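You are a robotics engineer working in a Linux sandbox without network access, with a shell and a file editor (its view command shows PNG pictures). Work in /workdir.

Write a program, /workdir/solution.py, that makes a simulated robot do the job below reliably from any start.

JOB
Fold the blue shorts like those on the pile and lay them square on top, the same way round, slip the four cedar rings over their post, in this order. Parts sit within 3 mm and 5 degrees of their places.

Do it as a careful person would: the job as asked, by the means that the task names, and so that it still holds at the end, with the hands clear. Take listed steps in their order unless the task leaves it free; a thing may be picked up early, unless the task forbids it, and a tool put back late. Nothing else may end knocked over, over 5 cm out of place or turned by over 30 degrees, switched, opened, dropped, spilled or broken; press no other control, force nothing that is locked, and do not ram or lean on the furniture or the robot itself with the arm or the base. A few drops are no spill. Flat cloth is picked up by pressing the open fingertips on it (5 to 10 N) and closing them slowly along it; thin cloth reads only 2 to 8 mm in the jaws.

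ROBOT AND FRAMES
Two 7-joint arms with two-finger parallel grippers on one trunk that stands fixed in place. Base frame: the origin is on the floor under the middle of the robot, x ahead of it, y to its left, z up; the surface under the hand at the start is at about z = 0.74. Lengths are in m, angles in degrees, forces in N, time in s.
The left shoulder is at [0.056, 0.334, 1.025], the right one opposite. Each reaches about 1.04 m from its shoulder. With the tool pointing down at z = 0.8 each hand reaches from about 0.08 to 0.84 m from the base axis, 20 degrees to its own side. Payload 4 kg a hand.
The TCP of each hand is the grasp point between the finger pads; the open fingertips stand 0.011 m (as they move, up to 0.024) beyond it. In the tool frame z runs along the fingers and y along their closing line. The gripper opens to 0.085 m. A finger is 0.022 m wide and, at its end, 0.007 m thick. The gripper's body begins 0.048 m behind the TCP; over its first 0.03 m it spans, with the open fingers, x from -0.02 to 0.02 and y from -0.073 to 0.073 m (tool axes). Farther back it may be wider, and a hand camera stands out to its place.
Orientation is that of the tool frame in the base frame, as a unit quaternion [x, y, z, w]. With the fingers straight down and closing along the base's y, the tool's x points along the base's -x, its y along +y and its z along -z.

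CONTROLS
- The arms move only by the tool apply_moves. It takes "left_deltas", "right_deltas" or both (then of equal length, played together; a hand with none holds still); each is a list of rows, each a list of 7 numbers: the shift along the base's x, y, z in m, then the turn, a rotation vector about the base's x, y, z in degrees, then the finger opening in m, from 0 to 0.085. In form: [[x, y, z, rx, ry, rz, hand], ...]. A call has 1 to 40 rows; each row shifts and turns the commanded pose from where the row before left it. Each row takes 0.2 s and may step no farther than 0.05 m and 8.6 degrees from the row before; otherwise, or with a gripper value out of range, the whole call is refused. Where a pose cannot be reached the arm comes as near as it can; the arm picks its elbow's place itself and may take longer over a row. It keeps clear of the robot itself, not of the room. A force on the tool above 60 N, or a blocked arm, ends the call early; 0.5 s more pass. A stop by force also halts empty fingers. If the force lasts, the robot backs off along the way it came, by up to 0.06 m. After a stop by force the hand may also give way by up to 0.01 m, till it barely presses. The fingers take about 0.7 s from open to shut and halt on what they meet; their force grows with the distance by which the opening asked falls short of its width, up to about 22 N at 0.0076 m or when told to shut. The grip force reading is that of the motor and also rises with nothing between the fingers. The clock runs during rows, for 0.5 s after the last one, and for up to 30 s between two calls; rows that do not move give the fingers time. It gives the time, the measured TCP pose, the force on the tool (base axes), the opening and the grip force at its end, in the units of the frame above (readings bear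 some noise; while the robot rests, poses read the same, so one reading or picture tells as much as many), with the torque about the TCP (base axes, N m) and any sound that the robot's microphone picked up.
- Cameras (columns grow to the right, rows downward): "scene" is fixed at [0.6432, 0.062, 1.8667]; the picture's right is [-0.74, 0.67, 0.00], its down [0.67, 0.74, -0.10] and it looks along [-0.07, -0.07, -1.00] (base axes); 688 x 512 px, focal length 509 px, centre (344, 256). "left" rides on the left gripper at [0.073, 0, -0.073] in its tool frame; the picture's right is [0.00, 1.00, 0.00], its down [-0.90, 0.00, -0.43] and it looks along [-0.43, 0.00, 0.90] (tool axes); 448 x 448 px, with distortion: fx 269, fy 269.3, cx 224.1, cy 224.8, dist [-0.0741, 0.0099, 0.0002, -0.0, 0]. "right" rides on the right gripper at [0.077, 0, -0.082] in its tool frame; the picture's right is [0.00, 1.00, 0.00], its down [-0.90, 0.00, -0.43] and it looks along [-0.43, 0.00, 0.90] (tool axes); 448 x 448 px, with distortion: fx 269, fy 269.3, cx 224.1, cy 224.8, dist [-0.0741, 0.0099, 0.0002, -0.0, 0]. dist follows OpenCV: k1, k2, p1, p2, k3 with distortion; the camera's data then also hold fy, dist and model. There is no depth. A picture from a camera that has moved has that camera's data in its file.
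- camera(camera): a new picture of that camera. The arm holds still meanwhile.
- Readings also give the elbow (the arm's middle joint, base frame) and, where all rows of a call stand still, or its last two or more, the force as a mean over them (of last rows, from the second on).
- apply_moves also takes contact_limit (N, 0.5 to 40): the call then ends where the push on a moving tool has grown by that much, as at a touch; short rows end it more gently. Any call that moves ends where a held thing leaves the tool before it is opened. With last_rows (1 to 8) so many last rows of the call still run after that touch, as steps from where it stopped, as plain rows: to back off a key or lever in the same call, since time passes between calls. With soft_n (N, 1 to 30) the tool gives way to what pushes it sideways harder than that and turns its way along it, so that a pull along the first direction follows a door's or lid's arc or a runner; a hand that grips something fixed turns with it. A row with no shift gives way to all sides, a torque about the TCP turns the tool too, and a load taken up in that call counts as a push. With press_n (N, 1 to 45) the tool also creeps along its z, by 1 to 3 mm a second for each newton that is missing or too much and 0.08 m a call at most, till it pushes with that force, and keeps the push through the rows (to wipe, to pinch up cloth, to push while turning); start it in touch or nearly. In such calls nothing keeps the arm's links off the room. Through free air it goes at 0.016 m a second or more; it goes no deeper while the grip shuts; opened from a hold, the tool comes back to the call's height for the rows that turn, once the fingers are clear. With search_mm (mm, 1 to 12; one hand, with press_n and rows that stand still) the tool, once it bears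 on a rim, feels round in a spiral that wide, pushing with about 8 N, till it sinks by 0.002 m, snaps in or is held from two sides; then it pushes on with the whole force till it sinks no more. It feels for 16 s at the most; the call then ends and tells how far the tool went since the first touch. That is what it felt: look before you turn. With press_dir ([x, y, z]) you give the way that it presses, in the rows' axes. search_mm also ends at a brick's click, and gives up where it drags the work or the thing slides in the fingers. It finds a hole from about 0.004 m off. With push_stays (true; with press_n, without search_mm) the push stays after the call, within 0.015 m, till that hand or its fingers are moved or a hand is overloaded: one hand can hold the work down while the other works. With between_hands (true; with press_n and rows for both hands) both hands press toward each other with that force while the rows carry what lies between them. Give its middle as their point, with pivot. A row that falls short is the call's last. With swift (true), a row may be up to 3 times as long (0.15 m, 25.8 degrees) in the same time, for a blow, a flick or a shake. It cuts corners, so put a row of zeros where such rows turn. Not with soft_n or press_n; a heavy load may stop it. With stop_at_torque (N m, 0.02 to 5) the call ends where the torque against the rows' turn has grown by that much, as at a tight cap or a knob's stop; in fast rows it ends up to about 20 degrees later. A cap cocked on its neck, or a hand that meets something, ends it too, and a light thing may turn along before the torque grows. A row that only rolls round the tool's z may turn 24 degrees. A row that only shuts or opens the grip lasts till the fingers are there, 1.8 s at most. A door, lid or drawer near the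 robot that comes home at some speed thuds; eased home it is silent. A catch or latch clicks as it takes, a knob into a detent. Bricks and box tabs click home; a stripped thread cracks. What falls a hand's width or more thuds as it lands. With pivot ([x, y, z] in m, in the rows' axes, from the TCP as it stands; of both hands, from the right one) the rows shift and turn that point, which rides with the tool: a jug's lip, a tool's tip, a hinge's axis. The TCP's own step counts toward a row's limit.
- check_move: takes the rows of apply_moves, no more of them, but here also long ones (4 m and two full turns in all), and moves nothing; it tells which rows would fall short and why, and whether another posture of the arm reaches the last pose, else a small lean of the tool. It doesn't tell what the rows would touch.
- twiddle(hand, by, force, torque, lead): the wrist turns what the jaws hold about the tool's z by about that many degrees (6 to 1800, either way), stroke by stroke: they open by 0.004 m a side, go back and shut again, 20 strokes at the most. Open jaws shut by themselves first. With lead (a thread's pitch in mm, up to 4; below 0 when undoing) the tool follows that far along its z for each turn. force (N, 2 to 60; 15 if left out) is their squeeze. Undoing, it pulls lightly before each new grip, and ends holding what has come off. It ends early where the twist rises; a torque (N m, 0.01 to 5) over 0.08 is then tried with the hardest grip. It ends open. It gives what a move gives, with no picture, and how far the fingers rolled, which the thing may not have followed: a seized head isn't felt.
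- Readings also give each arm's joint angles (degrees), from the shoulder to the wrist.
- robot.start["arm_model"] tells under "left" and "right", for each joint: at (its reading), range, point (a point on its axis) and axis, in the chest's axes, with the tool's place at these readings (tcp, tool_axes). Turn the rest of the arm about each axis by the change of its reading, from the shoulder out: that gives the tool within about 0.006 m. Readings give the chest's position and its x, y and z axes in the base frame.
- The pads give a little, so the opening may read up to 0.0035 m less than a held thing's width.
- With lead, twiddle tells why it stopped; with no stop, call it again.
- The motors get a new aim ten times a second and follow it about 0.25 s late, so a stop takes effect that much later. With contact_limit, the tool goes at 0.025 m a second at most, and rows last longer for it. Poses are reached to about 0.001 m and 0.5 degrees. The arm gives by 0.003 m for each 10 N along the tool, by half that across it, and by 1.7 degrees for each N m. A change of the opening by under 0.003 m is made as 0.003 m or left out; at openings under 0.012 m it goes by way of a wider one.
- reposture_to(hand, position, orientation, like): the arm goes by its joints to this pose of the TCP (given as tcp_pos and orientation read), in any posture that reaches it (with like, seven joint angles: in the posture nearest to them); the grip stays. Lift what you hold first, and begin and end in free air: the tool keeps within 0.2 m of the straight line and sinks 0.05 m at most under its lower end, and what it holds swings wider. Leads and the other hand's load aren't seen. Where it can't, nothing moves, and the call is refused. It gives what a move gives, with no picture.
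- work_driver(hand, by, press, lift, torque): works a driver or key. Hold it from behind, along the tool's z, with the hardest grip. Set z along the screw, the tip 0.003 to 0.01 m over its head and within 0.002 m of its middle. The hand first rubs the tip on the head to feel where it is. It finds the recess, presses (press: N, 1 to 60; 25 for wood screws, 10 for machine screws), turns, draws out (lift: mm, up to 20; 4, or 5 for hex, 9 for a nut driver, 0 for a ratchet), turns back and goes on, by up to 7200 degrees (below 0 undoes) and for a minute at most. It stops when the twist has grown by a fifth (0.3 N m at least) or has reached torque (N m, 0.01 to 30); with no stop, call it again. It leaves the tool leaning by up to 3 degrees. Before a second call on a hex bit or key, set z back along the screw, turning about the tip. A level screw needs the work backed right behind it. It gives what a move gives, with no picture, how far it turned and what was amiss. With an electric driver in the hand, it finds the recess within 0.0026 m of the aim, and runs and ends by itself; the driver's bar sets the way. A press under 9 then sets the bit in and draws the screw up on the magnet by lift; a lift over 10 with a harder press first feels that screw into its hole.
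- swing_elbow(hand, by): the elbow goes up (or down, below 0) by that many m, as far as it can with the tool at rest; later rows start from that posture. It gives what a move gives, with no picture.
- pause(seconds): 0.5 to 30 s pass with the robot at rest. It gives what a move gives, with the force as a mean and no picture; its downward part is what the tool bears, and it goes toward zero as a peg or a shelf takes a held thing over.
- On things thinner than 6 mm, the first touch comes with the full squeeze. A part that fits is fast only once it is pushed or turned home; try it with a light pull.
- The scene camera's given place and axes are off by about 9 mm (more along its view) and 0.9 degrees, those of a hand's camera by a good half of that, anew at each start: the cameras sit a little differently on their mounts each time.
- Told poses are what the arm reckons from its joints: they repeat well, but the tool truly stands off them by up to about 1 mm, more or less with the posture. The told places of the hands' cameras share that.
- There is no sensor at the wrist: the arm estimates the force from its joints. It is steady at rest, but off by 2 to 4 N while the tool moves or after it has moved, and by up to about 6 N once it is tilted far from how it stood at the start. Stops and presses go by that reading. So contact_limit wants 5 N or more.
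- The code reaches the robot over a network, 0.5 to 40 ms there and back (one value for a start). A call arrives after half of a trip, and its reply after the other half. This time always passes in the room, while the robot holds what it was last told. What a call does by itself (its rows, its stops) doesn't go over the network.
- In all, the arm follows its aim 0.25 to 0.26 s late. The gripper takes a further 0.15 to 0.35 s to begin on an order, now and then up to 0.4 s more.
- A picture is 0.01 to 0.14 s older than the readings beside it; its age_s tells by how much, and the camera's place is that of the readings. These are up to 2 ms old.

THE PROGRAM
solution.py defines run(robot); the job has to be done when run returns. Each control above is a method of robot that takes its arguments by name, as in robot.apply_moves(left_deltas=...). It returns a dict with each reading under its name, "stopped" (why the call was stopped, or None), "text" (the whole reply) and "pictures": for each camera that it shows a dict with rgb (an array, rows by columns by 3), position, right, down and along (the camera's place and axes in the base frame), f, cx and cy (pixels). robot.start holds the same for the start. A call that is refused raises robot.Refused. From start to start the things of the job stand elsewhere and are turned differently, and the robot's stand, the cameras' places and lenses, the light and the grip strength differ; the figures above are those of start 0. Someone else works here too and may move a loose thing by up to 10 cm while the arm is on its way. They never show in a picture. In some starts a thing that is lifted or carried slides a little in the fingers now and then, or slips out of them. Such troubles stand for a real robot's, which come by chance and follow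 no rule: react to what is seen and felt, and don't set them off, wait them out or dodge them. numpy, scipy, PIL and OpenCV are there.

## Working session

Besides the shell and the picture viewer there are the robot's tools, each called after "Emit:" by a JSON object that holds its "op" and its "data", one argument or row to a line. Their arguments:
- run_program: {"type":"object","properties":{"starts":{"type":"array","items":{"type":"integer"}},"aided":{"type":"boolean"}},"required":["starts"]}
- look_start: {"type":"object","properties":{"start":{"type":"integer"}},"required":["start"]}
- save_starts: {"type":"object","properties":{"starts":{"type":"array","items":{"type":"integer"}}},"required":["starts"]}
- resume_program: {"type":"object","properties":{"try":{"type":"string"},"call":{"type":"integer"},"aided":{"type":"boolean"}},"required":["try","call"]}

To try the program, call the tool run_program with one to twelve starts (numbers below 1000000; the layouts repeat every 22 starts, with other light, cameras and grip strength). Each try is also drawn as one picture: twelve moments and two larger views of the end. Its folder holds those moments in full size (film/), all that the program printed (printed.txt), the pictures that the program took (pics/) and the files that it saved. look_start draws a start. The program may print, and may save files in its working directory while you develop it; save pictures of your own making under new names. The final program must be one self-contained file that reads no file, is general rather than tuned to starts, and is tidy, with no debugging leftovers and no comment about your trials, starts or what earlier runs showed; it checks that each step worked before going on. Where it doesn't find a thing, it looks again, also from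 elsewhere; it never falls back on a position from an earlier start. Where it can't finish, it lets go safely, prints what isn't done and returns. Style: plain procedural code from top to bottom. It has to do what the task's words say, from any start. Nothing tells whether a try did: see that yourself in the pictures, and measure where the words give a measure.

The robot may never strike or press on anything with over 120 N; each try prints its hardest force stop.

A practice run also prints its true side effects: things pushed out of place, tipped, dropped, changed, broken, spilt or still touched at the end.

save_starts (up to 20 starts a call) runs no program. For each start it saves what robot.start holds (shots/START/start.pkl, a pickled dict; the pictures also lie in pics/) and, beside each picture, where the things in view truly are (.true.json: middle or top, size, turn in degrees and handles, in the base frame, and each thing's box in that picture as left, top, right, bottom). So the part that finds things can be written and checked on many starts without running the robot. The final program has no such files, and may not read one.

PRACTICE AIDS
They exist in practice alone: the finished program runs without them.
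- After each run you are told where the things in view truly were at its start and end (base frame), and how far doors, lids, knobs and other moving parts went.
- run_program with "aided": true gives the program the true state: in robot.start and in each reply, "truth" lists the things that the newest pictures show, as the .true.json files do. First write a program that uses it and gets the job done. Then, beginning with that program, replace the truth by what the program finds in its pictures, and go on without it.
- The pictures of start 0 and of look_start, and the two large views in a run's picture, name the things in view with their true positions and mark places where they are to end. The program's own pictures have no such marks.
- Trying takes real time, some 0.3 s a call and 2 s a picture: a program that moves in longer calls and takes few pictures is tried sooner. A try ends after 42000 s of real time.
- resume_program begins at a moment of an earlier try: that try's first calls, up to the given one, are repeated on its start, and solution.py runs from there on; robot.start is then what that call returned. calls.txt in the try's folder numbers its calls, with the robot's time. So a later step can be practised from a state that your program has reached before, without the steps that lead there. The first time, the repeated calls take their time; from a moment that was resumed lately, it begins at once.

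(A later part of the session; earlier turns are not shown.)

```bash
cd /workdir; ls; cat src/r.py
```

```text
all.sh
cache
cloth.py
dg.py
dry.py
ed.py
fake.py
hf.py
hv.py
jit.py
lab.py
lay.py
log.txt
mk.sh
mont.py
mos.py
nt.py
op.py
op1.py
ops.py
pb.py
pb2.py
pics
piles.pkl
pk.py
plans.py
plans2.py
plans3.py
plans4.py
pt.py
pv.py
real.py
runs
seq.py
sf.py
sg.py
shots
show.py
side.py
sim.py
solution.py
sp.py
src
src_018
src_020
src_021
src_023
src_024
src_025
st.py
st2.py
start0
strips.py
t1.py
t10.py
t11.py
t12.py
t13.py
t14.py
t2.py
t3.py
t4.py
t5.py
t6.py
t7.py
t8.py
t9.py
tab.py
util.py
v
views.py
world.py
wv.py
x1.py
x2.py
x3.py
x4.py
x5.py
x6.py
y1.py
y2.py
y3.py
y4.py
y5.py
y6.py
y7.py


# ---------------------------------------------------------------- moving rings and post

def stretch(hand, a, b):
    """How hard it is for a hand to carry a thing between two places without tipping it; over 0.1 it may not manage."""
    a, b = span(a, shoulder(hand)), span(b, shoulder(hand))
    far = np.maximum(a, b)
    return 0.2 * over(far, 0.6) + 3 * (over(far, 0.92) + over(abs(a - b), 0.27) + over(0.35, np.minimum(a, b)))


def free_spot(thing, unwanted):
    """The hand and the spot that suit best for putting a thing aside; unwanted prices the spots."""
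    spots = on_table(np.arange(0.07, 0.56, 0.02)[:, None], np.arange(-0.72, 0.73, 0.02)).reshape(-1, 3)
    free = on_pile(spots, 0.07) == 0
    for neighbour in now["things"]:
        if neighbour is not thing:
            free &= span(spots, neighbour["place"]) > (0.085 if neighbour["kind"] == thing["kind"] else 0.12)
    cost = 10 * ~free + unwanted(spots) + 0.1 * span(spots, thing["place"]) + off_table(spots, 0.12)
    cost += 0.7 * np.minimum(*(stretch(hand, spots, now["home"]) for hand in HANDS))
    costs = np.array([cost + stretch(hand, spots, thing["place"]) + 5 * (span(spots, shoulder(hand)) > 0.92) for hand in HANDS])
    hand, k = np.unravel_index(costs.argmin(), costs.shape)
    return HANDS[hand], at(spots[k], thing["place"][2])


def leaning_out(hand, p, lean):
    return turn(way(outward(hand, p) - 90), lean) * upright(outward(hand, p))


def peek(place, rotation):
    """Where the tool, so turned, shows its camera a place just beyond the fingers."""
    sight, camera = rotation.apply([[-0.1, 0, 1], [0.075, 0, -0.078]])
    return place - camera + sight * (TABLE + HOVER + camera[2] - place[2]) / sight[2]


def spot(picture, thing):
    """Where a picture shows a thing now, or None."""
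    others = [t["place"] for t in every(thing["kind"]) if t is not thing]
    found = [p for p in wooden_things(picture, thing["place"], 0.25)[thing["kind"]] if all(span(p, o) > 0.025 for o in others)]
    return min(found, key=lambda p: span(p, thing["place"]), default=None)


def pick_up(hand, thing, goal):
    """Grip a ring or the post's pin, leaning enough to reach the goal as well."""
    ring = thing["kind"] == "ring"
    rest(other(hand))
    for twist in (0, 0, 0, 45, -45, 80):
        place = thing["place"]
        lean = max(lean_of(level(hand, at(p, TABLE + z), way(outward(hand, p) + 90))) for p in (place, goal) for z in (0.02, 0.12))
        rotation = level(hand, at(place, TABLE + 0.02), way(outward(hand, place) + 90 + ring * twist), lean)
        looking = reaching(hand, peek(place, rotation), rotation)
        travel(hand, peek(place, looking), looking)
        found = spot(photo(hand), thing)
        close = found is not None and span(found, place) < 0.025
        found = spot(glance(hand, place, 0.45), thing) if found is None else found
        if found is None:
            return False
        thing["place"] = found
        if not close:
            continue
        width = 2 * RING_RADIUS if ring else 0.011
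        grip = found - rotation.apply(UP) * (tip_length(width) - 0.010)
        grip[2] = TABLE + (0.002 if ring else 0.052) - tip_offset(rotation, width)[2]
        go(hand, at(grip, grip[2] + 0.07), rotation, 0.065)
        if (not ring or go(hand, grip + 0.02 * UP)) and go(hand, grip, contact_limit=10):
            go(hand, opening=max(width - 0.012, 0))
            if abs(gap(hand) - width) < 0.006:
                return True
            go(hand, opening=0.065)
        rise(hand)
    return False


def swing_to(hand, goal, rotation, height):
    """Carry a thing round the shoulder at a height of the TCP, turning only about the vertical."""
    start, first = position(hand), orientation(hand)
    swing = wrap(outward(hand, goal) - outward(hand, start))
    roll = wrap(yaw_of(rotation) - yaw_of(first))
    points = []
    for part in np.linspace(0, 1, 2 + int(abs(swing) / 15)):
        radius = (1 - part) * span(start, shoulder(hand)) + part * span(goal, shoulder(hand))
        p = at(shoulder(hand) + radius * way(outward(hand, start) + part * swing), height)
        points.append((p, turn(UP, part * roll) * first))
    return move({hand: points + [(goal, rotation)]}) and gap(hand) > now["opening"][hand] + 0.005


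def put_down(hand, thing, hold, goal):
    """Set a thing on the table; hold leads from the thing to the TCP. It is carried low unless something tall lies on the way."""
    roll = turn(UP, wrap(outward(hand, goal) - yaw_of(orientation(hand))))
    end = goal + roll.apply(hold)
    line = np.linspace(position(hand), end, 30)
    clear = 0.11 if thing["kind"] == "ring" else 0.055
    tall = np.vstack([now["shorts"], placed(evenly(PILE, 0.02), *now["pile"])] + [t["place"] for t in every("post") if t is not thing])
    lift = 0.11 if span(line[:, None], tall).min() < clear else 0.03
    done = swing_to(hand, end + 0.012 * UP, roll * orientation(hand), max(end[2] + lift, position(hand)[2]))
    if done:
        go(hand, end - 0.001 * UP, contact_limit=7)
        thing["place"] = goal
    go(hand, opening=0.065)
    rise(hand)
    return done


def shift(hand, thing, goal):
    """Move a thing across the table. If it is missed or lost, find everything again."""
    if pick_up(hand, thing, goal):
        if thing["kind"] == "post" and not now["parked"]:
            now.update(home=thing["place"], parked=True)
        if put_down(hand, thing, position(hand) - thing["place"], goal):
            return True
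    find_things([])
    return False


def in_the_way(points):
    """How much points lie where the pile will be moved along, or the shorts will be opened, spread, folded and carried."""
    deep = 20 * sum(on_pile(points, 0.09, part_way(now["pile"], now["berth"], part)) for part in (0, 0.5, 1))
    deep += 10 * over(0.3, span(points, now["shorts"].mean(0)))
    for plans, length, breadth, weight in (("spreading", 0.56, 0.38, 10), ("halving", 0.37, 0.33, 10), ("openings", 0.52, 0.36, 1.5)):
        for cost, place, forward in now[plans].values():
            if cost < min(plan[0] for plan in now[plans].values()) + 0.6:
                deep += weight * depth_in(points, place, forward, (-length, 0.14), (-breadth, breadth))
    return deep


def make_room():
    """Plan the work as if the table were clear, and put the post and the rings out of its way."""
    things = now["things"]
    now.update(home=every("post")[0]["place"], parked=False, things=[])
    now["berth"] = choose_berth()
    plan_unfolding()
    now["things"] = things
    for attempt in range(10):
        for thing in now["things"]:
            hand, goal = free_spot(thing, in_the_way)
            if in_the_way(thing["place"]) > in_the_way(goal) + 0.04:
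                shift(hand, thing, goal)
                break


def covered(place):
    """Whether the shorts were left on the table, on or right beside a place."""
    rim = now["shorts"][:, :2].astype(np.float32)
    return len(rim) > 0 and cv2.pointPolygonTest(rim, tuple(float(v) for v in place[:2]), True) > -POST_RADIUS


def return_post():
    """Put the post back where it stood."""
    for attempt in range(5):
        if not every("post"):
            return False
        post = every("post")[0]
        hand = min(HANDS, key=lambda hand: stretch(hand, post["place"], now["home"]))
        if not now["parked"] or span(post["place"], now["home"]) < 0.015:
            return True
        if covered(now["home"]):
            return False
        if shift(hand, post, now["home"]):
            found = spot(glance(hand, now["home"], 0.3), post)
            if found is None:
                find_things([])
            else:
                post["place"] = found
    return False


def thread(hand, ring, post):
    """Slip one ring over the post."""
    if not pick_up(hand, ring, post["place"]):
        return False
    hold = position(hand) - ring["place"]
    for nudge in 0.002 * np.array([0, 1, 1, 1, 1])[:, None] * way(outward(hand, post["place"]) + np.array([0, 180, 0, 90, 270])):
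        roll = turn(UP, wrap(outward(hand, post["place"]) - yaw_of(orientation(hand))))
        rotation, hold = roll * orientation(hand), roll.apply(hold)
        if not swing_to(hand, peek(post["place"], rotation), rotation, TABLE + HOVER):
            rise(hand)
            return False
        picture = photo(hand)
        found, expected = spot(picture, post), post["place"]
        if found is None:
            break
        post["place"] = found
        if span(found, expected) > 0.02:
            continue
        centre = round_edge(picture, position(hand) - hold, RING_RADIUS, fingers=False)
        hold = hold if centre is None else position(hand) - centre
        seat = TABLE + max((now["threaded"] + 1.7) * RING_THICKNESS, 0.04)
        if go(hand, at(found, TABLE + POST_HEIGHT + 0.016) + hold + nudge, rotation):
            go(hand, at(found, seat) + hold + nudge, contact_limit=7)
        if gap(hand) < 0.035:
            rise(hand)
            return False
        if (position(hand) - hold)[2] < TABLE + POST_HEIGHT - 0.006:
            go(hand, opening=0.065)
            rise(hand)
            now["things"] = [thing for thing in now["things"] if thing is not ring]
            travel(hand, peek(found, rotation), rotation)
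            picture = photo(hand)
            after = spot(picture, post)
            done = after is not None and span(after, found) < 0.015 and spot(picture, {"kind": "ring", "place": found}) is None
            now["threaded"] += done
            return done
    put_down(hand, ring, hold, ring["place"])
    return False


def thread_rings():
    """Slip all rings over the post; one that no hand can take there directly is first brought nearer."""
    for attempt in range(16):
        if not every("ring"):
            now["things"] = list_things(scan())
            now["threaded"] = min(now["threaded"], 4 - len(every("ring")))
        if not every("ring") or not every("post"):
            break
        post = every("post")[0]
        now["home"] = post["place"]
        ring = min(every("ring"), key=lambda ring: span(ring["place"], post["place"]))
        hand = min(HANDS, key=lambda hand: stretch(hand, ring["place"], post["place"]))
        if stretch(hand, ring["place"], post["place"]) > 0.1:
            hand, goal = free_spot(ring, lambda spots: 10 * (np.minimum(*(stretch(h, spots, post["place"]) for h in HANDS)) > 0.07))
            shift(hand, ring, goal)
        elif not thread(hand, ring, post):
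            now["threaded"] = 4 - len(every("ring")) if find_things([]) else now["threaded"]
    return now["threaded"] == 4
```

```bash
cd /workdir; cat pb2.py; diff src/r.py src_025/r.py
```

```text
from plans import *
from plans3 import berth
def job(st):
    m,heap=setup(st); m.log=lambda *a:0; home=m.now['pile']; berth(m,st,heap); B=m.now['berth']; res=[]
    mid=lambda P: m.placed(m.PILE_MIDDLE,*P)
    m.rest=m.hover=m.go=m.travel=m.rise=lambda *a,**k:True; m.move=lambda *a,**k:True; m.position=lambda h:np.zeros(3); m.reaching=lambda h,p,r:r
    # parking
    m.now['pile']=home; m.choose_berth=lambda:B; T=truth0(st); m.now['things']=[dict(kind='post' if 'post' in t['name'] else 'ring',place=np.r_[t['centre'][:2],.7475]) for t in T if 'ring' in t['name']]; P=[]
    def shift(h,t,g): P.append(f"{t['kind'][0]}{m.span(g,m.shoulder(h)):.2f}/{m.stretch(h,g,t['place']):.2f}/{min(m.stretch(k,g,m.now['home']) for k in m.HANDS):.2f}"); t['place']=g
    m.shift=shift; m.make_room(); left=[round(float(m.in_the_way(t['place'])),2) for t in m.now['things']]
    D,Pu=m.drag,m.push; S=[]
    def drag(g): S.append('D'); return D(g)
    def push(g):
        r=Pu(g); S.append('P' if r else '-'); return r
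    m.drag,m.push=drag,push
    for seed in range(2):
        rng=np.random.default_rng(seed); m.now['pile']=home; S.clear(); T={'p':home}
        def fp(*a):
            o=T['p']; g=m.now['pile']; d=mid(g)-mid(o); r=m.wrap(m.heading(g[1])-m.heading(o[1])); L=m.span(d,0); dr=S[-1]=='D'
            k=max(0,1-.1*dr+rng.normal(0.03,.08)+rng.normal(0,.003)/max(L,.004)); A=m.way(m.heading(o[1])+r*k*rng.normal(.95-.2*dr,.2)+rng.normal(0,15*L))
            c=mid(o)+k*d+m.at(rng.normal(0,.06*L+.0007,3)); T['p']=m.now['pile']=(c-m.placed(m.PILE_MIDDLE,0,A),A); return True
        m.find_pile=fp; m.look_at_pile=lambda *a:1; m.move_pile(B,0.025,True); s,r=m.pile_offset(B); res.append(f'{"".join(S)} {m.span(s,0)*1000:.0f}mm {r:.0f}°')
    return f"{st:2d} {m.span(mid(B),mid(home)):.2f} {m.wrap(m.heading(B[1])-m.heading(home[1])):3.0f} bar{int(m.barred(B))} | "+' | '.join(res)+' | '+' '.join(P)+f' left {max(left)}'
if __name__=='__main__':
  with Pool(2) as p: print(*p.map(job,map(int,sys.argv[1:]),1),sep='\n')
12,13c12,13
< def free_spot(thing, unwanted):
<     """The hand and the spot that suit best for putting a thing aside; unwanted prices the spots."""
---
> def free_spot(thing, allowed):
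>     """The hand and the allowed spot that suit best for putting a thing aside."""
15c15
<     free = on_pile(spots, 0.07) == 0
---
>     free = allowed(spots) & (on_pile(spots, 0.07) == 0)
19c19
<     cost = 10 * ~free + unwanted(spots) + 0.1 * span(spots, thing["place"]) + off_table(spots, 0.12)
---
>     cost = 10 * ~free + 0.1 * span(spots, thing["place"]) + off_table(spots, 0.12)
21c21
<     costs = np.array([cost + stretch(hand, spots, thing["place"]) + 5 * (span(spots, shoulder(hand)) > 0.92) for hand in HANDS])
---
>     costs = np.array([cost + stretch(hand, spots, thing["place"]) for hand in HANDS])
116,123c116,123
<     """How much points lie where the pile will be moved along, or the shorts will be opened, spread, folded and carried."""
<     deep = 20 * sum(on_pile(points, 0.09, part_way(now["pile"], now["berth"], part)) for part in (0, 0.5, 1))
<     deep += 10 * over(0.3, span(points, now["shorts"].mean(0)))
<     for plans, length, breadth, weight in (("spreading", 0.56, 0.38, 10), ("halving", 0.37, 0.33, 10), ("openings", 0.52, 0.36, 1.5)):
<         for cost, place, forward in now[plans].values():
<             if cost < min(plan[0] for plan in now[plans].values()) + 0.6:
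<                 deep += weight * depth_in(points, place, forward, (-length, 0.14), (-breadth, breadth))
<     return deep
---
>     """Whether points lie where the pile will be drawn along, or the shorts will be spread, folded and carried."""
>     deep = sum(on_pile(points, 0.09, part_way(now["pile"], now["berth"], part)) for part in (0, 0.5, 1))
>     deep += over(0.3, span(points, now["shorts"].mean(0)))
>     for plans, length, breadth in ((now["spreading"], 0.56, 0.38), (now["halving"], 0.37, 0.33), (now["openings"], 0.52, 0.36)):
>         for cost, place, forward in plans.values():
>             if cost < min(plan[0] for plan in plans.values()) + 0.6:
>                 deep += depth_in(points, place, forward, (-length, 0.14), (-breadth, breadth))
>     return deep > 0
133,144c133,137
<     for attempt in range(10):
<         for thing in now["things"]:
<             hand, goal = free_spot(thing, in_the_way)
<             if in_the_way(thing["place"]) > in_the_way(goal) + 0.04:
<                 shift(hand, thing, goal)
<                 break
< 
< 
< def covered(place):
<     """Whether the shorts were left on the table, on or right beside a place."""
<     rim = now["shorts"][:, :2].astype(np.float32)
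<     return len(rim) > 0 and cv2.pointPolygonTest(rim, tuple(float(v) for v in place[:2]), True) > -POST_RADIUS
---
>     for attempt in range(12):
>         crowd = [thing for thing in now["things"] if in_the_way(thing["place"])]
>         if crowd:
>             hand, goal = free_spot(crowd[0], lambda spots: ~in_the_way(spots))
>             shift(hand, crowd[0], goal)
156,157d148
<         if covered(now["home"]):
<             return False
220c211
<             hand, goal = free_spot(ring, lambda spots: 10 * (np.minimum(*(stretch(h, spots, post["place"]) for h in HANDS)) > 0.07))
---
>             hand, goal = free_spot(ring, lambda spots: np.minimum(*(stretch(h, spots, post["place"]) for h in HANDS)) < 0.07)
```

```bash
cd /workdir; cat src/m.py src/p.py
```

```text
"""Fold the shorts like those on the pile, lay them on top, then slip the cedar rings over their post."""
from itertools import zip_longest

import cv2
import numpy as np
from scipy.ndimage import gaussian_filter1d
from scipy.optimize import least_squares, minimize
from scipy.spatial.transform import Rotation

UP = np.array([0.0, 0.0, 1.0])
HANDS = ("left", "right")
SIDE = {"left": 1, "right": -1}
UPPER_ARM, FOREARM, WRIST = 0.4208, 0.3143, 0.3095
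OPEN, HOVER = 0.085, 0.16
TABLE, TABLE_LENGTH, TABLE_DEPTH = 0.74, 1.6, 0.72
RING_RADIUS, RING_THICKNESS, POST_RADIUS, POST_HEIGHT = 0.021, 0.015, 0.042, 0.085
WAIST, BAND, LENGTH, FOLDED_LENGTH, FOLDED_WIDTH, PILE_HEIGHT = 0.36, 0.04, 0.465, 0.26, 0.294, 0.032
# Outlines as (ahead, to the right), from the left end of the cross fold: the shorts folded lengthwise, and the pile.
HALVED = np.array([(0.25, 0), (-0.22, 0.024), (-0.22, 0.29), (-0.06, 0.287), (0.12, 0.243), (0.21, 0.195), (0.25, 0.19)])
PILE = np.array([(0, 0), (0.26, 0), (0.258, 0.184), (0.221, 0.186), (0.19, 0.204), (0.191, 0.278),
                 (0.178, 0.28), (0.178, 0.294), (0.04, 0.282), (0, 0.272)])
PILE_MIDDLE, PILE_GYRATION = (0.127, 0.145), 0.09
# Stretches of the pile's sides that a finger can push on, each running clockwise.
PILE_SIDES = np.array([((-0.01, 0.26), (-0.01, 0.03)), ((0.025, -0.012), (0.23, -0.012)),
                       ((0.272, 0.03), (0.272, 0.16)), ((0.16, 0.301), (0.025, 0.301))])
CELL, STEPS = 0.002, 26
now = {}


# ---------------------------------------------------------------- geometry

def unit(v):
    return v / np.maximum(np.linalg.norm(v, axis=-1, keepdims=True), 1e-9)


def way(degrees):
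    angle = np.radians(degrees)
    return np.stack([np.cos(angle), np.sin(angle), 0 * angle], -1)


def heading(v):
    return np.degrees(np.arctan2(v[..., 1], v[..., 0]))


def wrap(degrees):
    return (degrees + 180) % 360 - 180


def at(p, z=0.0):
    return p * [1, 1, 0] + z * UP


def leftward(v):
    return np.cross(UP, v)


def dot(a, b):
    return (a * b).sum(-1)


def span(a, b):
    return np.linalg.norm(at(a - b), axis=-1)


def over(value, limit):
    return np.maximum(value - limit, 0)


def frame(z, x):
    z = unit(z)
    x = unit(x - z * (x @ z))
    return Rotation.from_matrix(np.stack([x, np.cross(z, x), z], 1))


def turn(axis, degrees):
    return Rotation.from_rotvec(unit(np.asarray(axis, float)) * np.radians(degrees))


def depth_in(points, origin, ahead, lengthwise, leftwise):
    """How deep points lie in a level rectangle, given by its ranges ahead of and to the left of an origin."""
    a, b = dot(points - origin, ahead), dot(points - origin, leftward(ahead))
    return over(np.min([a - lengthwise[0], lengthwise[1] - a, b - leftwise[0], leftwise[1] - b], 0), 0)


# ---------------------------------------------------------------- arms

def shoulder(hand):
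    return now["shoulder"][hand]


def other(hand):
    return "right" if hand == "left" else "left"


def nearest(*points):
    return min(HANDS, key=lambda hand: max(span(p, shoulder(hand)) for p in points))


def position(hand):
    return np.array(now["reading"][hand + "_tcp_pos"])


def orientation(hand):
    return Rotation.from_quat(now["reading"][hand + "_orientation"])


def gap(hand):
    return now["reading"][hand + "_finger_gap"]


def elbow_for(wrist):
    """The raised elbow for a wrist, both measured from the shoulder."""
    reach = np.clip(np.linalg.norm(wrist, axis=-1, keepdims=True), 0.2, UPPER_ARM + FOREARM - 0.001)
    along = unit(wrist)
    base = (UPPER_ARM ** 2 - FOREARM ** 2 + reach ** 2) / (2 * reach)
    return base * along + np.sqrt(UPPER_ARM ** 2 - base ** 2) * unit(UP - along * along[..., 2:])


def slack(hand, p, rotation):
    """How far (m) a pose of the tool is inside the arm's limits."""
    z = rotation.apply(UP)
    wrist = p - WRIST * z - shoulder(hand)
    reach = np.linalg.norm(wrist)
    bend = np.degrees(np.arccos(np.clip(unit(wrist - elbow_for(wrist)) @ z, -1, 1)))
    return min(UPPER_ARM + FOREARM - 0.012 - reach, reach - 0.27, (110 - bend) / 300)


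def posture(hand, p, rotation):
    """Joint angles for a pose, with the elbow up."""
    wrist = p - WRIST * rotation.apply(UP) - shoulder(hand)
    upper, fore = unit(elbow_for(wrist)), unit(wrist - elbow_for(wrist))
    bend = np.degrees(np.arccos(upper @ fore))
    upper_frame = frame(upper, fore)
    hand_frame = (upper_frame * turn([0, 1, 0], bend)).inv() * rotation * turn(UP, 180)
    angles = []
    for joint in (upper_frame, hand_frame):
        a, b, c = joint.as_euler("ZYZ", degrees=True)
        angles.append((wrap(a + 180), -b, wrap(c + 180)) if abs(c if joint is upper_frame else a) > 90 else (a, b, c))
    (a, b, c), (d, e, f) = angles
    return [float(q) for q in (-SIDE[hand] * a, b, SIDE[hand] * c, bend, SIDE[hand] * d, e, SIDE[hand] * f)]


def lean_needed(hand, p, rotation, axis, most=110):
    """The least turn of the tool about an axis with which the arm reaches p."""
    options = []
    for lean in sorted(range(-50, most + 1, 2), key=abs):
        options.append((slack(hand, p, turn(axis, lean) * rotation), lean))
        if options[-1][0] > 0:
            break
    return max(options)[1]


def reaching(hand, p, rotation):
    """The rotation, tipped away from the shoulder or toward it as far as the reach needs."""
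    axis = np.cross(rotation.apply(UP), p - shoulder(hand))
    return turn(axis, lean_needed(hand, p, rotation, axis)) * rotation


def upright(yaw):
    """Fingers straight down, with the camera on the side of this heading."""
    return frame(-UP, way(yaw))


def level(hand, p, closing, least=0):
    """Fingers that close level along a direction, the camera outward, leaning as far as the reach needs."""
    toward = leftward(closing) * (1 if leftward(closing) @ (p - shoulder(hand)) >= 0 else -1)
    axis, rotation = -leftward(toward), upright(heading(toward))
    return turn(axis, max(least, lean_needed(hand, p, rotation, axis, 64))) * rotation


def lean_of(rotation):
    return np.degrees(np.arccos(np.clip(-rotation.apply(UP)[2], -1, 1)))


def yaw_of(rotation):
    return heading((turn(np.cross(rotation.apply(UP), -UP), lean_of(rotation)) * rotation).apply([1, 0, 0]))


def outward(hand, p):
    return heading(p - shoulder(hand))


def tip_length(opening):
    """How far the fingertips stand beyond the TCP."""
    return 0.024 - 0.93 * (0.057 - np.sqrt(0.057 ** 2 - (opening / 2 - 0.005) ** 2))


def tip_offset(rotation, opening):
    """From the TCP to the lowest point of the fingertips, midway between them."""
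    x, _, z = rotation.as_matrix().T
    return z * tip_length(opening) - x * 0.010 * np.clip(4 * x[2], -1, 1)


def hand_corners(opening):
    """Corners of the fingertips, the knuckles and the camera, in the tool's frame."""
    parts = [(0.011, opening / 2 + 0.007, tip_length(opening)), (0.02, 0.063 + 0.12 * opening, -0.048)]
    corners = [(sx * x, sy * y, z) for x, y, z in parts for sx in (1, -1) for sy in (1, -1)]
    return np.array(corners + [(0.11, 0.03, -0.065), (0.11, -0.03, -0.065)])


def hangs_below(rotation, opening):
    """How far the lowest part of the hand lies under the TCP."""
    return -rotation.apply(hand_corners(opening))[:, 2].min()


def move(ways, step=0.048, **options):
    """Play waypoints (position, rotation, opening, least rows) for one or both hands. None keeps a value."""
    last = {h: (position(h), orientation(h), now["opening"][h]) for h in ways}
    rows = {h: [] for h in ways}
    for points in zip_longest(*ways.values(), fillvalue=(None,)):
        count, steps = 1, {}
        for h, point in zip(ways, points):
            point = (*point, None, None, None)
            goal = [old if new is None else new for old, new in zip(last[h], point)]
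            shift, roll = goal[0] - last[h][0], (goal[1] * last[h][1].inv()).as_rotvec(degrees=True)
            count = max(count, np.linalg.norm(shift) / step, np.linalg.norm(roll) / 8.4, point[3] or 1)
            steps[h], last[h] = (shift, roll, last[h][2], goal[2]), goal
        count = int(np.ceil(count))
        for h, (shift, roll, first, final) in steps.items():
            for opening in np.linspace(first, final, count + 1)[1:]:
                rows[h].append([float(v) for v in (*shift / count, *roll / count, opening)])
    for first in range(0, len(rows[h]), 40):
        part = {h: rows[h][first:first + 40] for h in ways}
        now["reading"] = now["robot"].apply_moves(**{h + "_deltas": part[h] for h in ways}, **options)
        now["opening"].update({h: part[h][-1][6] for h in ways})
        if now["reading"]["stopped"]:
            return False
    return all(np.linalg.norm(position(h) - last[h][0]) < 0.025 for h in ways)


def go(hand, p=None, rotation=None, opening=None, rows=None, **options):
    return move({hand: [(p, rotation, opening, rows)]}, **options)


def rise(hand):
    """Take an empty hand straight up to where it can travel, and open it."""
    p = at(position(hand), max(position(hand)[2], TABLE + HOVER))
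    if p[2] > position(hand)[2] + 0.025 or now["opening"][hand] < OPEN:
        go(hand, p, reaching(hand, p, orientation(hand)), OPEN)


def travel(hand, p, rotation):
    """Bring an empty hand through free air to a pose, in the usual posture."""
    robot = now["robot"]
    rise(hand)
    try:
        now["reading"] = robot.reposture_to(hand=hand, position=[float(v) for v in p],
                                            orientation=[float(v) for v in rotation.as_quat()],
                                            like=posture(hand, p, rotation))
    except robot.Refused:
        go(hand, p, rotation)
    return np.linalg.norm(position(hand) - p) < 0.01


def rest(hand):
    p = shoulder(hand) + 0.40 * way(35 * SIDE[hand])
    if np.linalg.norm(position(hand) - p) > 0.01:
        travel(hand, p, upright(35 * SIDE[hand]))


def begin(robot):
    start = robot.start
    now.update(robot=robot, reading=start, opening={}, shoulder={}, mount={c: np.zeros(6) for c in start["pictures"]})
    for hand in HANDS:
        now["shoulder"][hand] = np.add(start["chest position"], start["arm_model"][hand]["point"][1])
        now["opening"][hand] = OPEN


# ---------------------------------------------------------------- pictures

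def photo(hand):
    now["looked"] = hand
    return dict(now["robot"].camera(camera=hand)["pictures"][hand], camera=hand, gap=gap(hand))


def glance(hand, target, height, roll=0, above=15):
    """A picture of a point from as nearly overhead as the arm can, with the point so far above the picture's middle."""
    toward = way(outward(hand, target))
    for slant in np.radians(np.arange(0, 66, 3)):
        eye = target + height * (UP - np.tan(slant) * toward)
        rotation = turn(target - eye, -roll) * frame(target - eye, toward) * turn([0, 1, 0], 25.6 - above)
        p = eye - rotation.apply([0.075, 0, -0.078])
        if slack(hand, p, rotation) > 0.005:
            break
    rise(hand)
    rest(other(hand))
    travel(hand, p, rotation)
    rest(other(hand))
    return photo(hand)


def mounted(picture, mount=None):
    """The camera's true place and axes (rows: right, down, along), given its mounting error."""
    mount = now["mount"][picture["camera"]] if mount is None else mount
    axes = np.array([picture["right"], picture["down"], picture["along"]])
    return picture["position"] + mount[:3] @ axes, Rotation.from_rotvec(mount[3:]).as_matrix() @ axes


def colours(picture, points, fingers=True):
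    """The picture's colours at a grid of points in the room, and where it shows them."""
    eye, axes = mounted(picture)
    ray = (points - eye) @ axes.T
    seen = ray[..., 2] > 0.55 * np.linalg.norm(ray, axis=-1)
    x, y = (np.where(seen, ray[..., k] / np.maximum(ray[..., 2], 1e-6), 0) for k in (0, 1))
    k1, k2, p1, p2, k3 = picture.get("dist", np.zeros(5))
    r = x * x + y * y
    gain = 1 + k1 * r + k2 * r ** 2 + k3 * r ** 3
    column = picture["cx"] + picture["f"] * (x * gain + 2 * p1 * x * y + p2 * (r + 2 * x * x))
    row = picture["cy"] + picture.get("fy", picture["f"]) * (y * gain + p1 * (r + 2 * y * y) + 2 * p2 * x * y)
    height, width = picture["rgb"].shape[:2]
    seen &= (column > 2) & (column < width - 2) & (row > 2) & (row < height - 2)
    if fingers and picture["camera"] in HANDS:
        between = abs(column - picture["cx"]) < 52
        seen &= row < (np.where(between, 355, 245) if picture["gap"] > 0.08 else 215)
    rgb = cv2.remap(np.asarray(picture["rgb"], np.float32), (column - 0.5).astype(np.float32),
                    (row - 0.5).astype(np.float32), cv2.INTER_CUBIC)
    return np.maximum(rgb, 0), seen


def grid(centre, half, cell):
    """A level square of points; rows run along x and columns along y."""
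    steps = np.arange(-half, half, cell)
    return centre + np.stack(np.broadcast_arrays(steps[:, None], steps[None, :], 0.0), -1)


def tint(rgb, weights):
    return rgb @ np.float32(weights) / (rgb.sum(-1) + 20)


def blue(rgb):
    return tint(cv2.GaussianBlur(rgb, (0, 0), 0.7), [-1, 0, 1]) > 0.075


def disk(radius, cell):
    size = 2 * int(round(radius / cell)) + 1
    return cv2.getStructuringElement(cv2.MORPH_ELLIPSE, (size, size))


def opened(mask, radius, cell):
    return cv2.morphologyEx(mask.astype(np.uint8), cv2.MORPH_OPEN, disk(radius, cell)) > 0


def closed(mask, radius, cell):
    return cv2.morphologyEx(mask.astype(np.uint8), cv2.MORPH_CLOSE, disk(radius, cell)) > 0


def blobs(mask, least):
    """The connected parts of a mask with at least so many cells, the largest first."""
    count, labels, stats, _ = cv2.connectedComponentsWithStats(mask.astype(np.uint8))
    return [labels == k for k in sorted(range(1, count), key=lambda k: -stats[k, 4]) if stats[k, 4] >= least]


# ---------------------------------------------------------------- seeing rings and post

def round_edge(picture, rough, radius, fingers=True):
    """Fit the outline of a level wooden disk, as thick as a ring, near a rough centre. None if it does not fit.

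    Seen at a slant, the post's foot shows a plain edge only at its sides.
    """
    eye, _ = mounted(picture)
    rays = way(np.arange(0, 360, 4))
    centre, grown = np.array(rough, float), 0.0
    for width in (0.009, 0.004):
        slant = at(centre - eye) / (eye[2] - centre[2]) * RING_THICKNESS / 2
        offsets = np.linspace(-width, width, 41)
        reach = radius + grown + abs(rays @ slant)
        rgb, seen = colours(picture, centre + (reach[:, None] + offsets)[..., None] * rays[:, None], fingers)
        warm = cv2.GaussianBlur(rgb @ np.float32([2, -1, -1]), (9, 1), 0)
        drop = warm[:, :-4] - warm[:, 4:]
        plain = (abs(rays @ unit(slant) - 0.3) < 0.55) | (radius == RING_RADIUS or span(slant, 0) < 0.002)
        good = plain & seen.all(1) & (drop.max(1) > 0.3 * np.median(drop.max(1)))
        if good.sum() < 0.6 * plain.sum():
            return None
        found, design = offsets[2:-2][drop.argmax(1)][good], np.c_[rays[good, :2], np.ones(good.sum())]
        fit = least_squares(lambda v: design @ v - found, np.zeros(3), loss="cauchy", f_scale=0.0005)
        centre += at(fit.x)
        grown += fit.x[2]
    return centre if np.median(abs(fit.fun)) < 0.0012 and abs(grown) < 0.2 * radius else None


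def wooden_things(picture, centre, half):
    """The loose rings and the posts that a picture shows on the table around a point."""
    points = grid(at(centre, TABLE + RING_THICKNESS / 2), half, CELL)
    rgb, seen = colours(picture, points)
    seen &= off_table(points, -0.01) == 0
    if not seen.any():
        return {"ring": [], "post": []}
    rgb = cv2.GaussianBlur(rgb, (0, 0), 1)
    warm, red = tint(rgb, [1, 0, -1]), tint(rgb, [1, -2, 1])
    wood = seen & (warm > np.percentile(warm[seen], 70) + 0.07) & (warm > 0.08)
    posts = [round_edge(picture, points[blob].mean(0), POST_RADIUS)
             for blob in blobs(opened(closed(wood, 0.006, CELL), 0.03, CELL), 1)]
    rings = [round_edge(picture, points[blob].mean(0), RING_RADIUS)
             for blob in blobs(opened(closed(wood & (red > 0.08), 0.012, CELL), 0.012, CELL), 1)]
    posts = [p for p in posts if p is not None]
    return {"ring": [r for r in rings if r is not None and all(span(r, p) > 0.058 for p in posts)], "post": posts}


def groups(points, within):
    """Indices of the points that lie together, the largest group first."""
    found = []
    for k, p in enumerate(points):
        near = [g for g in found if span(p, np.mean([points[j] for j in g], 0)) < within]
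        near[0].append(k) if near else found.append([k])
    return sorted(found, key=len, reverse=True)


def calibrate(hand, target):
    """Look at a ring in several ways, and find the mounting error with which all sightings fall on one spot."""
    sightings = []
    for height, roll, above in ((0.42, -40, -10), (0.26, -75, 10), (0.26, 0, 30), (0.26, 0, -12), (0.26, 75, 10), (0.42, 40, 25)):
        picture = glance(hand, target, height, roll, above)
        eye, axes = mounted(picture)
        for found in wooden_things(picture, target, 0.3).values():
            sightings += [(picture, axes @ (p - eye)) for p in found]

    def spots(mount):
        rays = [(eye, ray @ axes) for picture, ray in sightings for eye, axes in [mounted(picture, mount)]]
        return np.array([eye + ray * (TABLE + RING_THICKNESS / 2 - eye[2]) / ray[2] for eye, ray in rays])

    def misses(mount):
        points = spots(mount)[:, :2]
        apart = [(points[g] - np.average(points[g], 0, weights[g] ** 2)) * weights[g, None] for g in same]
        return np.concatenate([np.concatenate(apart).ravel(), mount / [0.005, 0.005, 0.015, 0.008, 0.008, 0.008]])

    weights = np.array([1 / (0.0002 + 0.002 * ray @ ray) for _, ray in sightings])
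    same = [g for g in groups(spots(now["mount"][hand]), 0.035) if len(g) > 1]
    if not same or len(same[0]) < 4:
        return False
    rough = least_squares(misses, np.zeros(6), loss="soft_l1", x_scale=0.005).x
    now["mount"][hand] = least_squares(misses, rough, loss="cauchy", f_scale=2, x_scale=0.005).x
    return True
```

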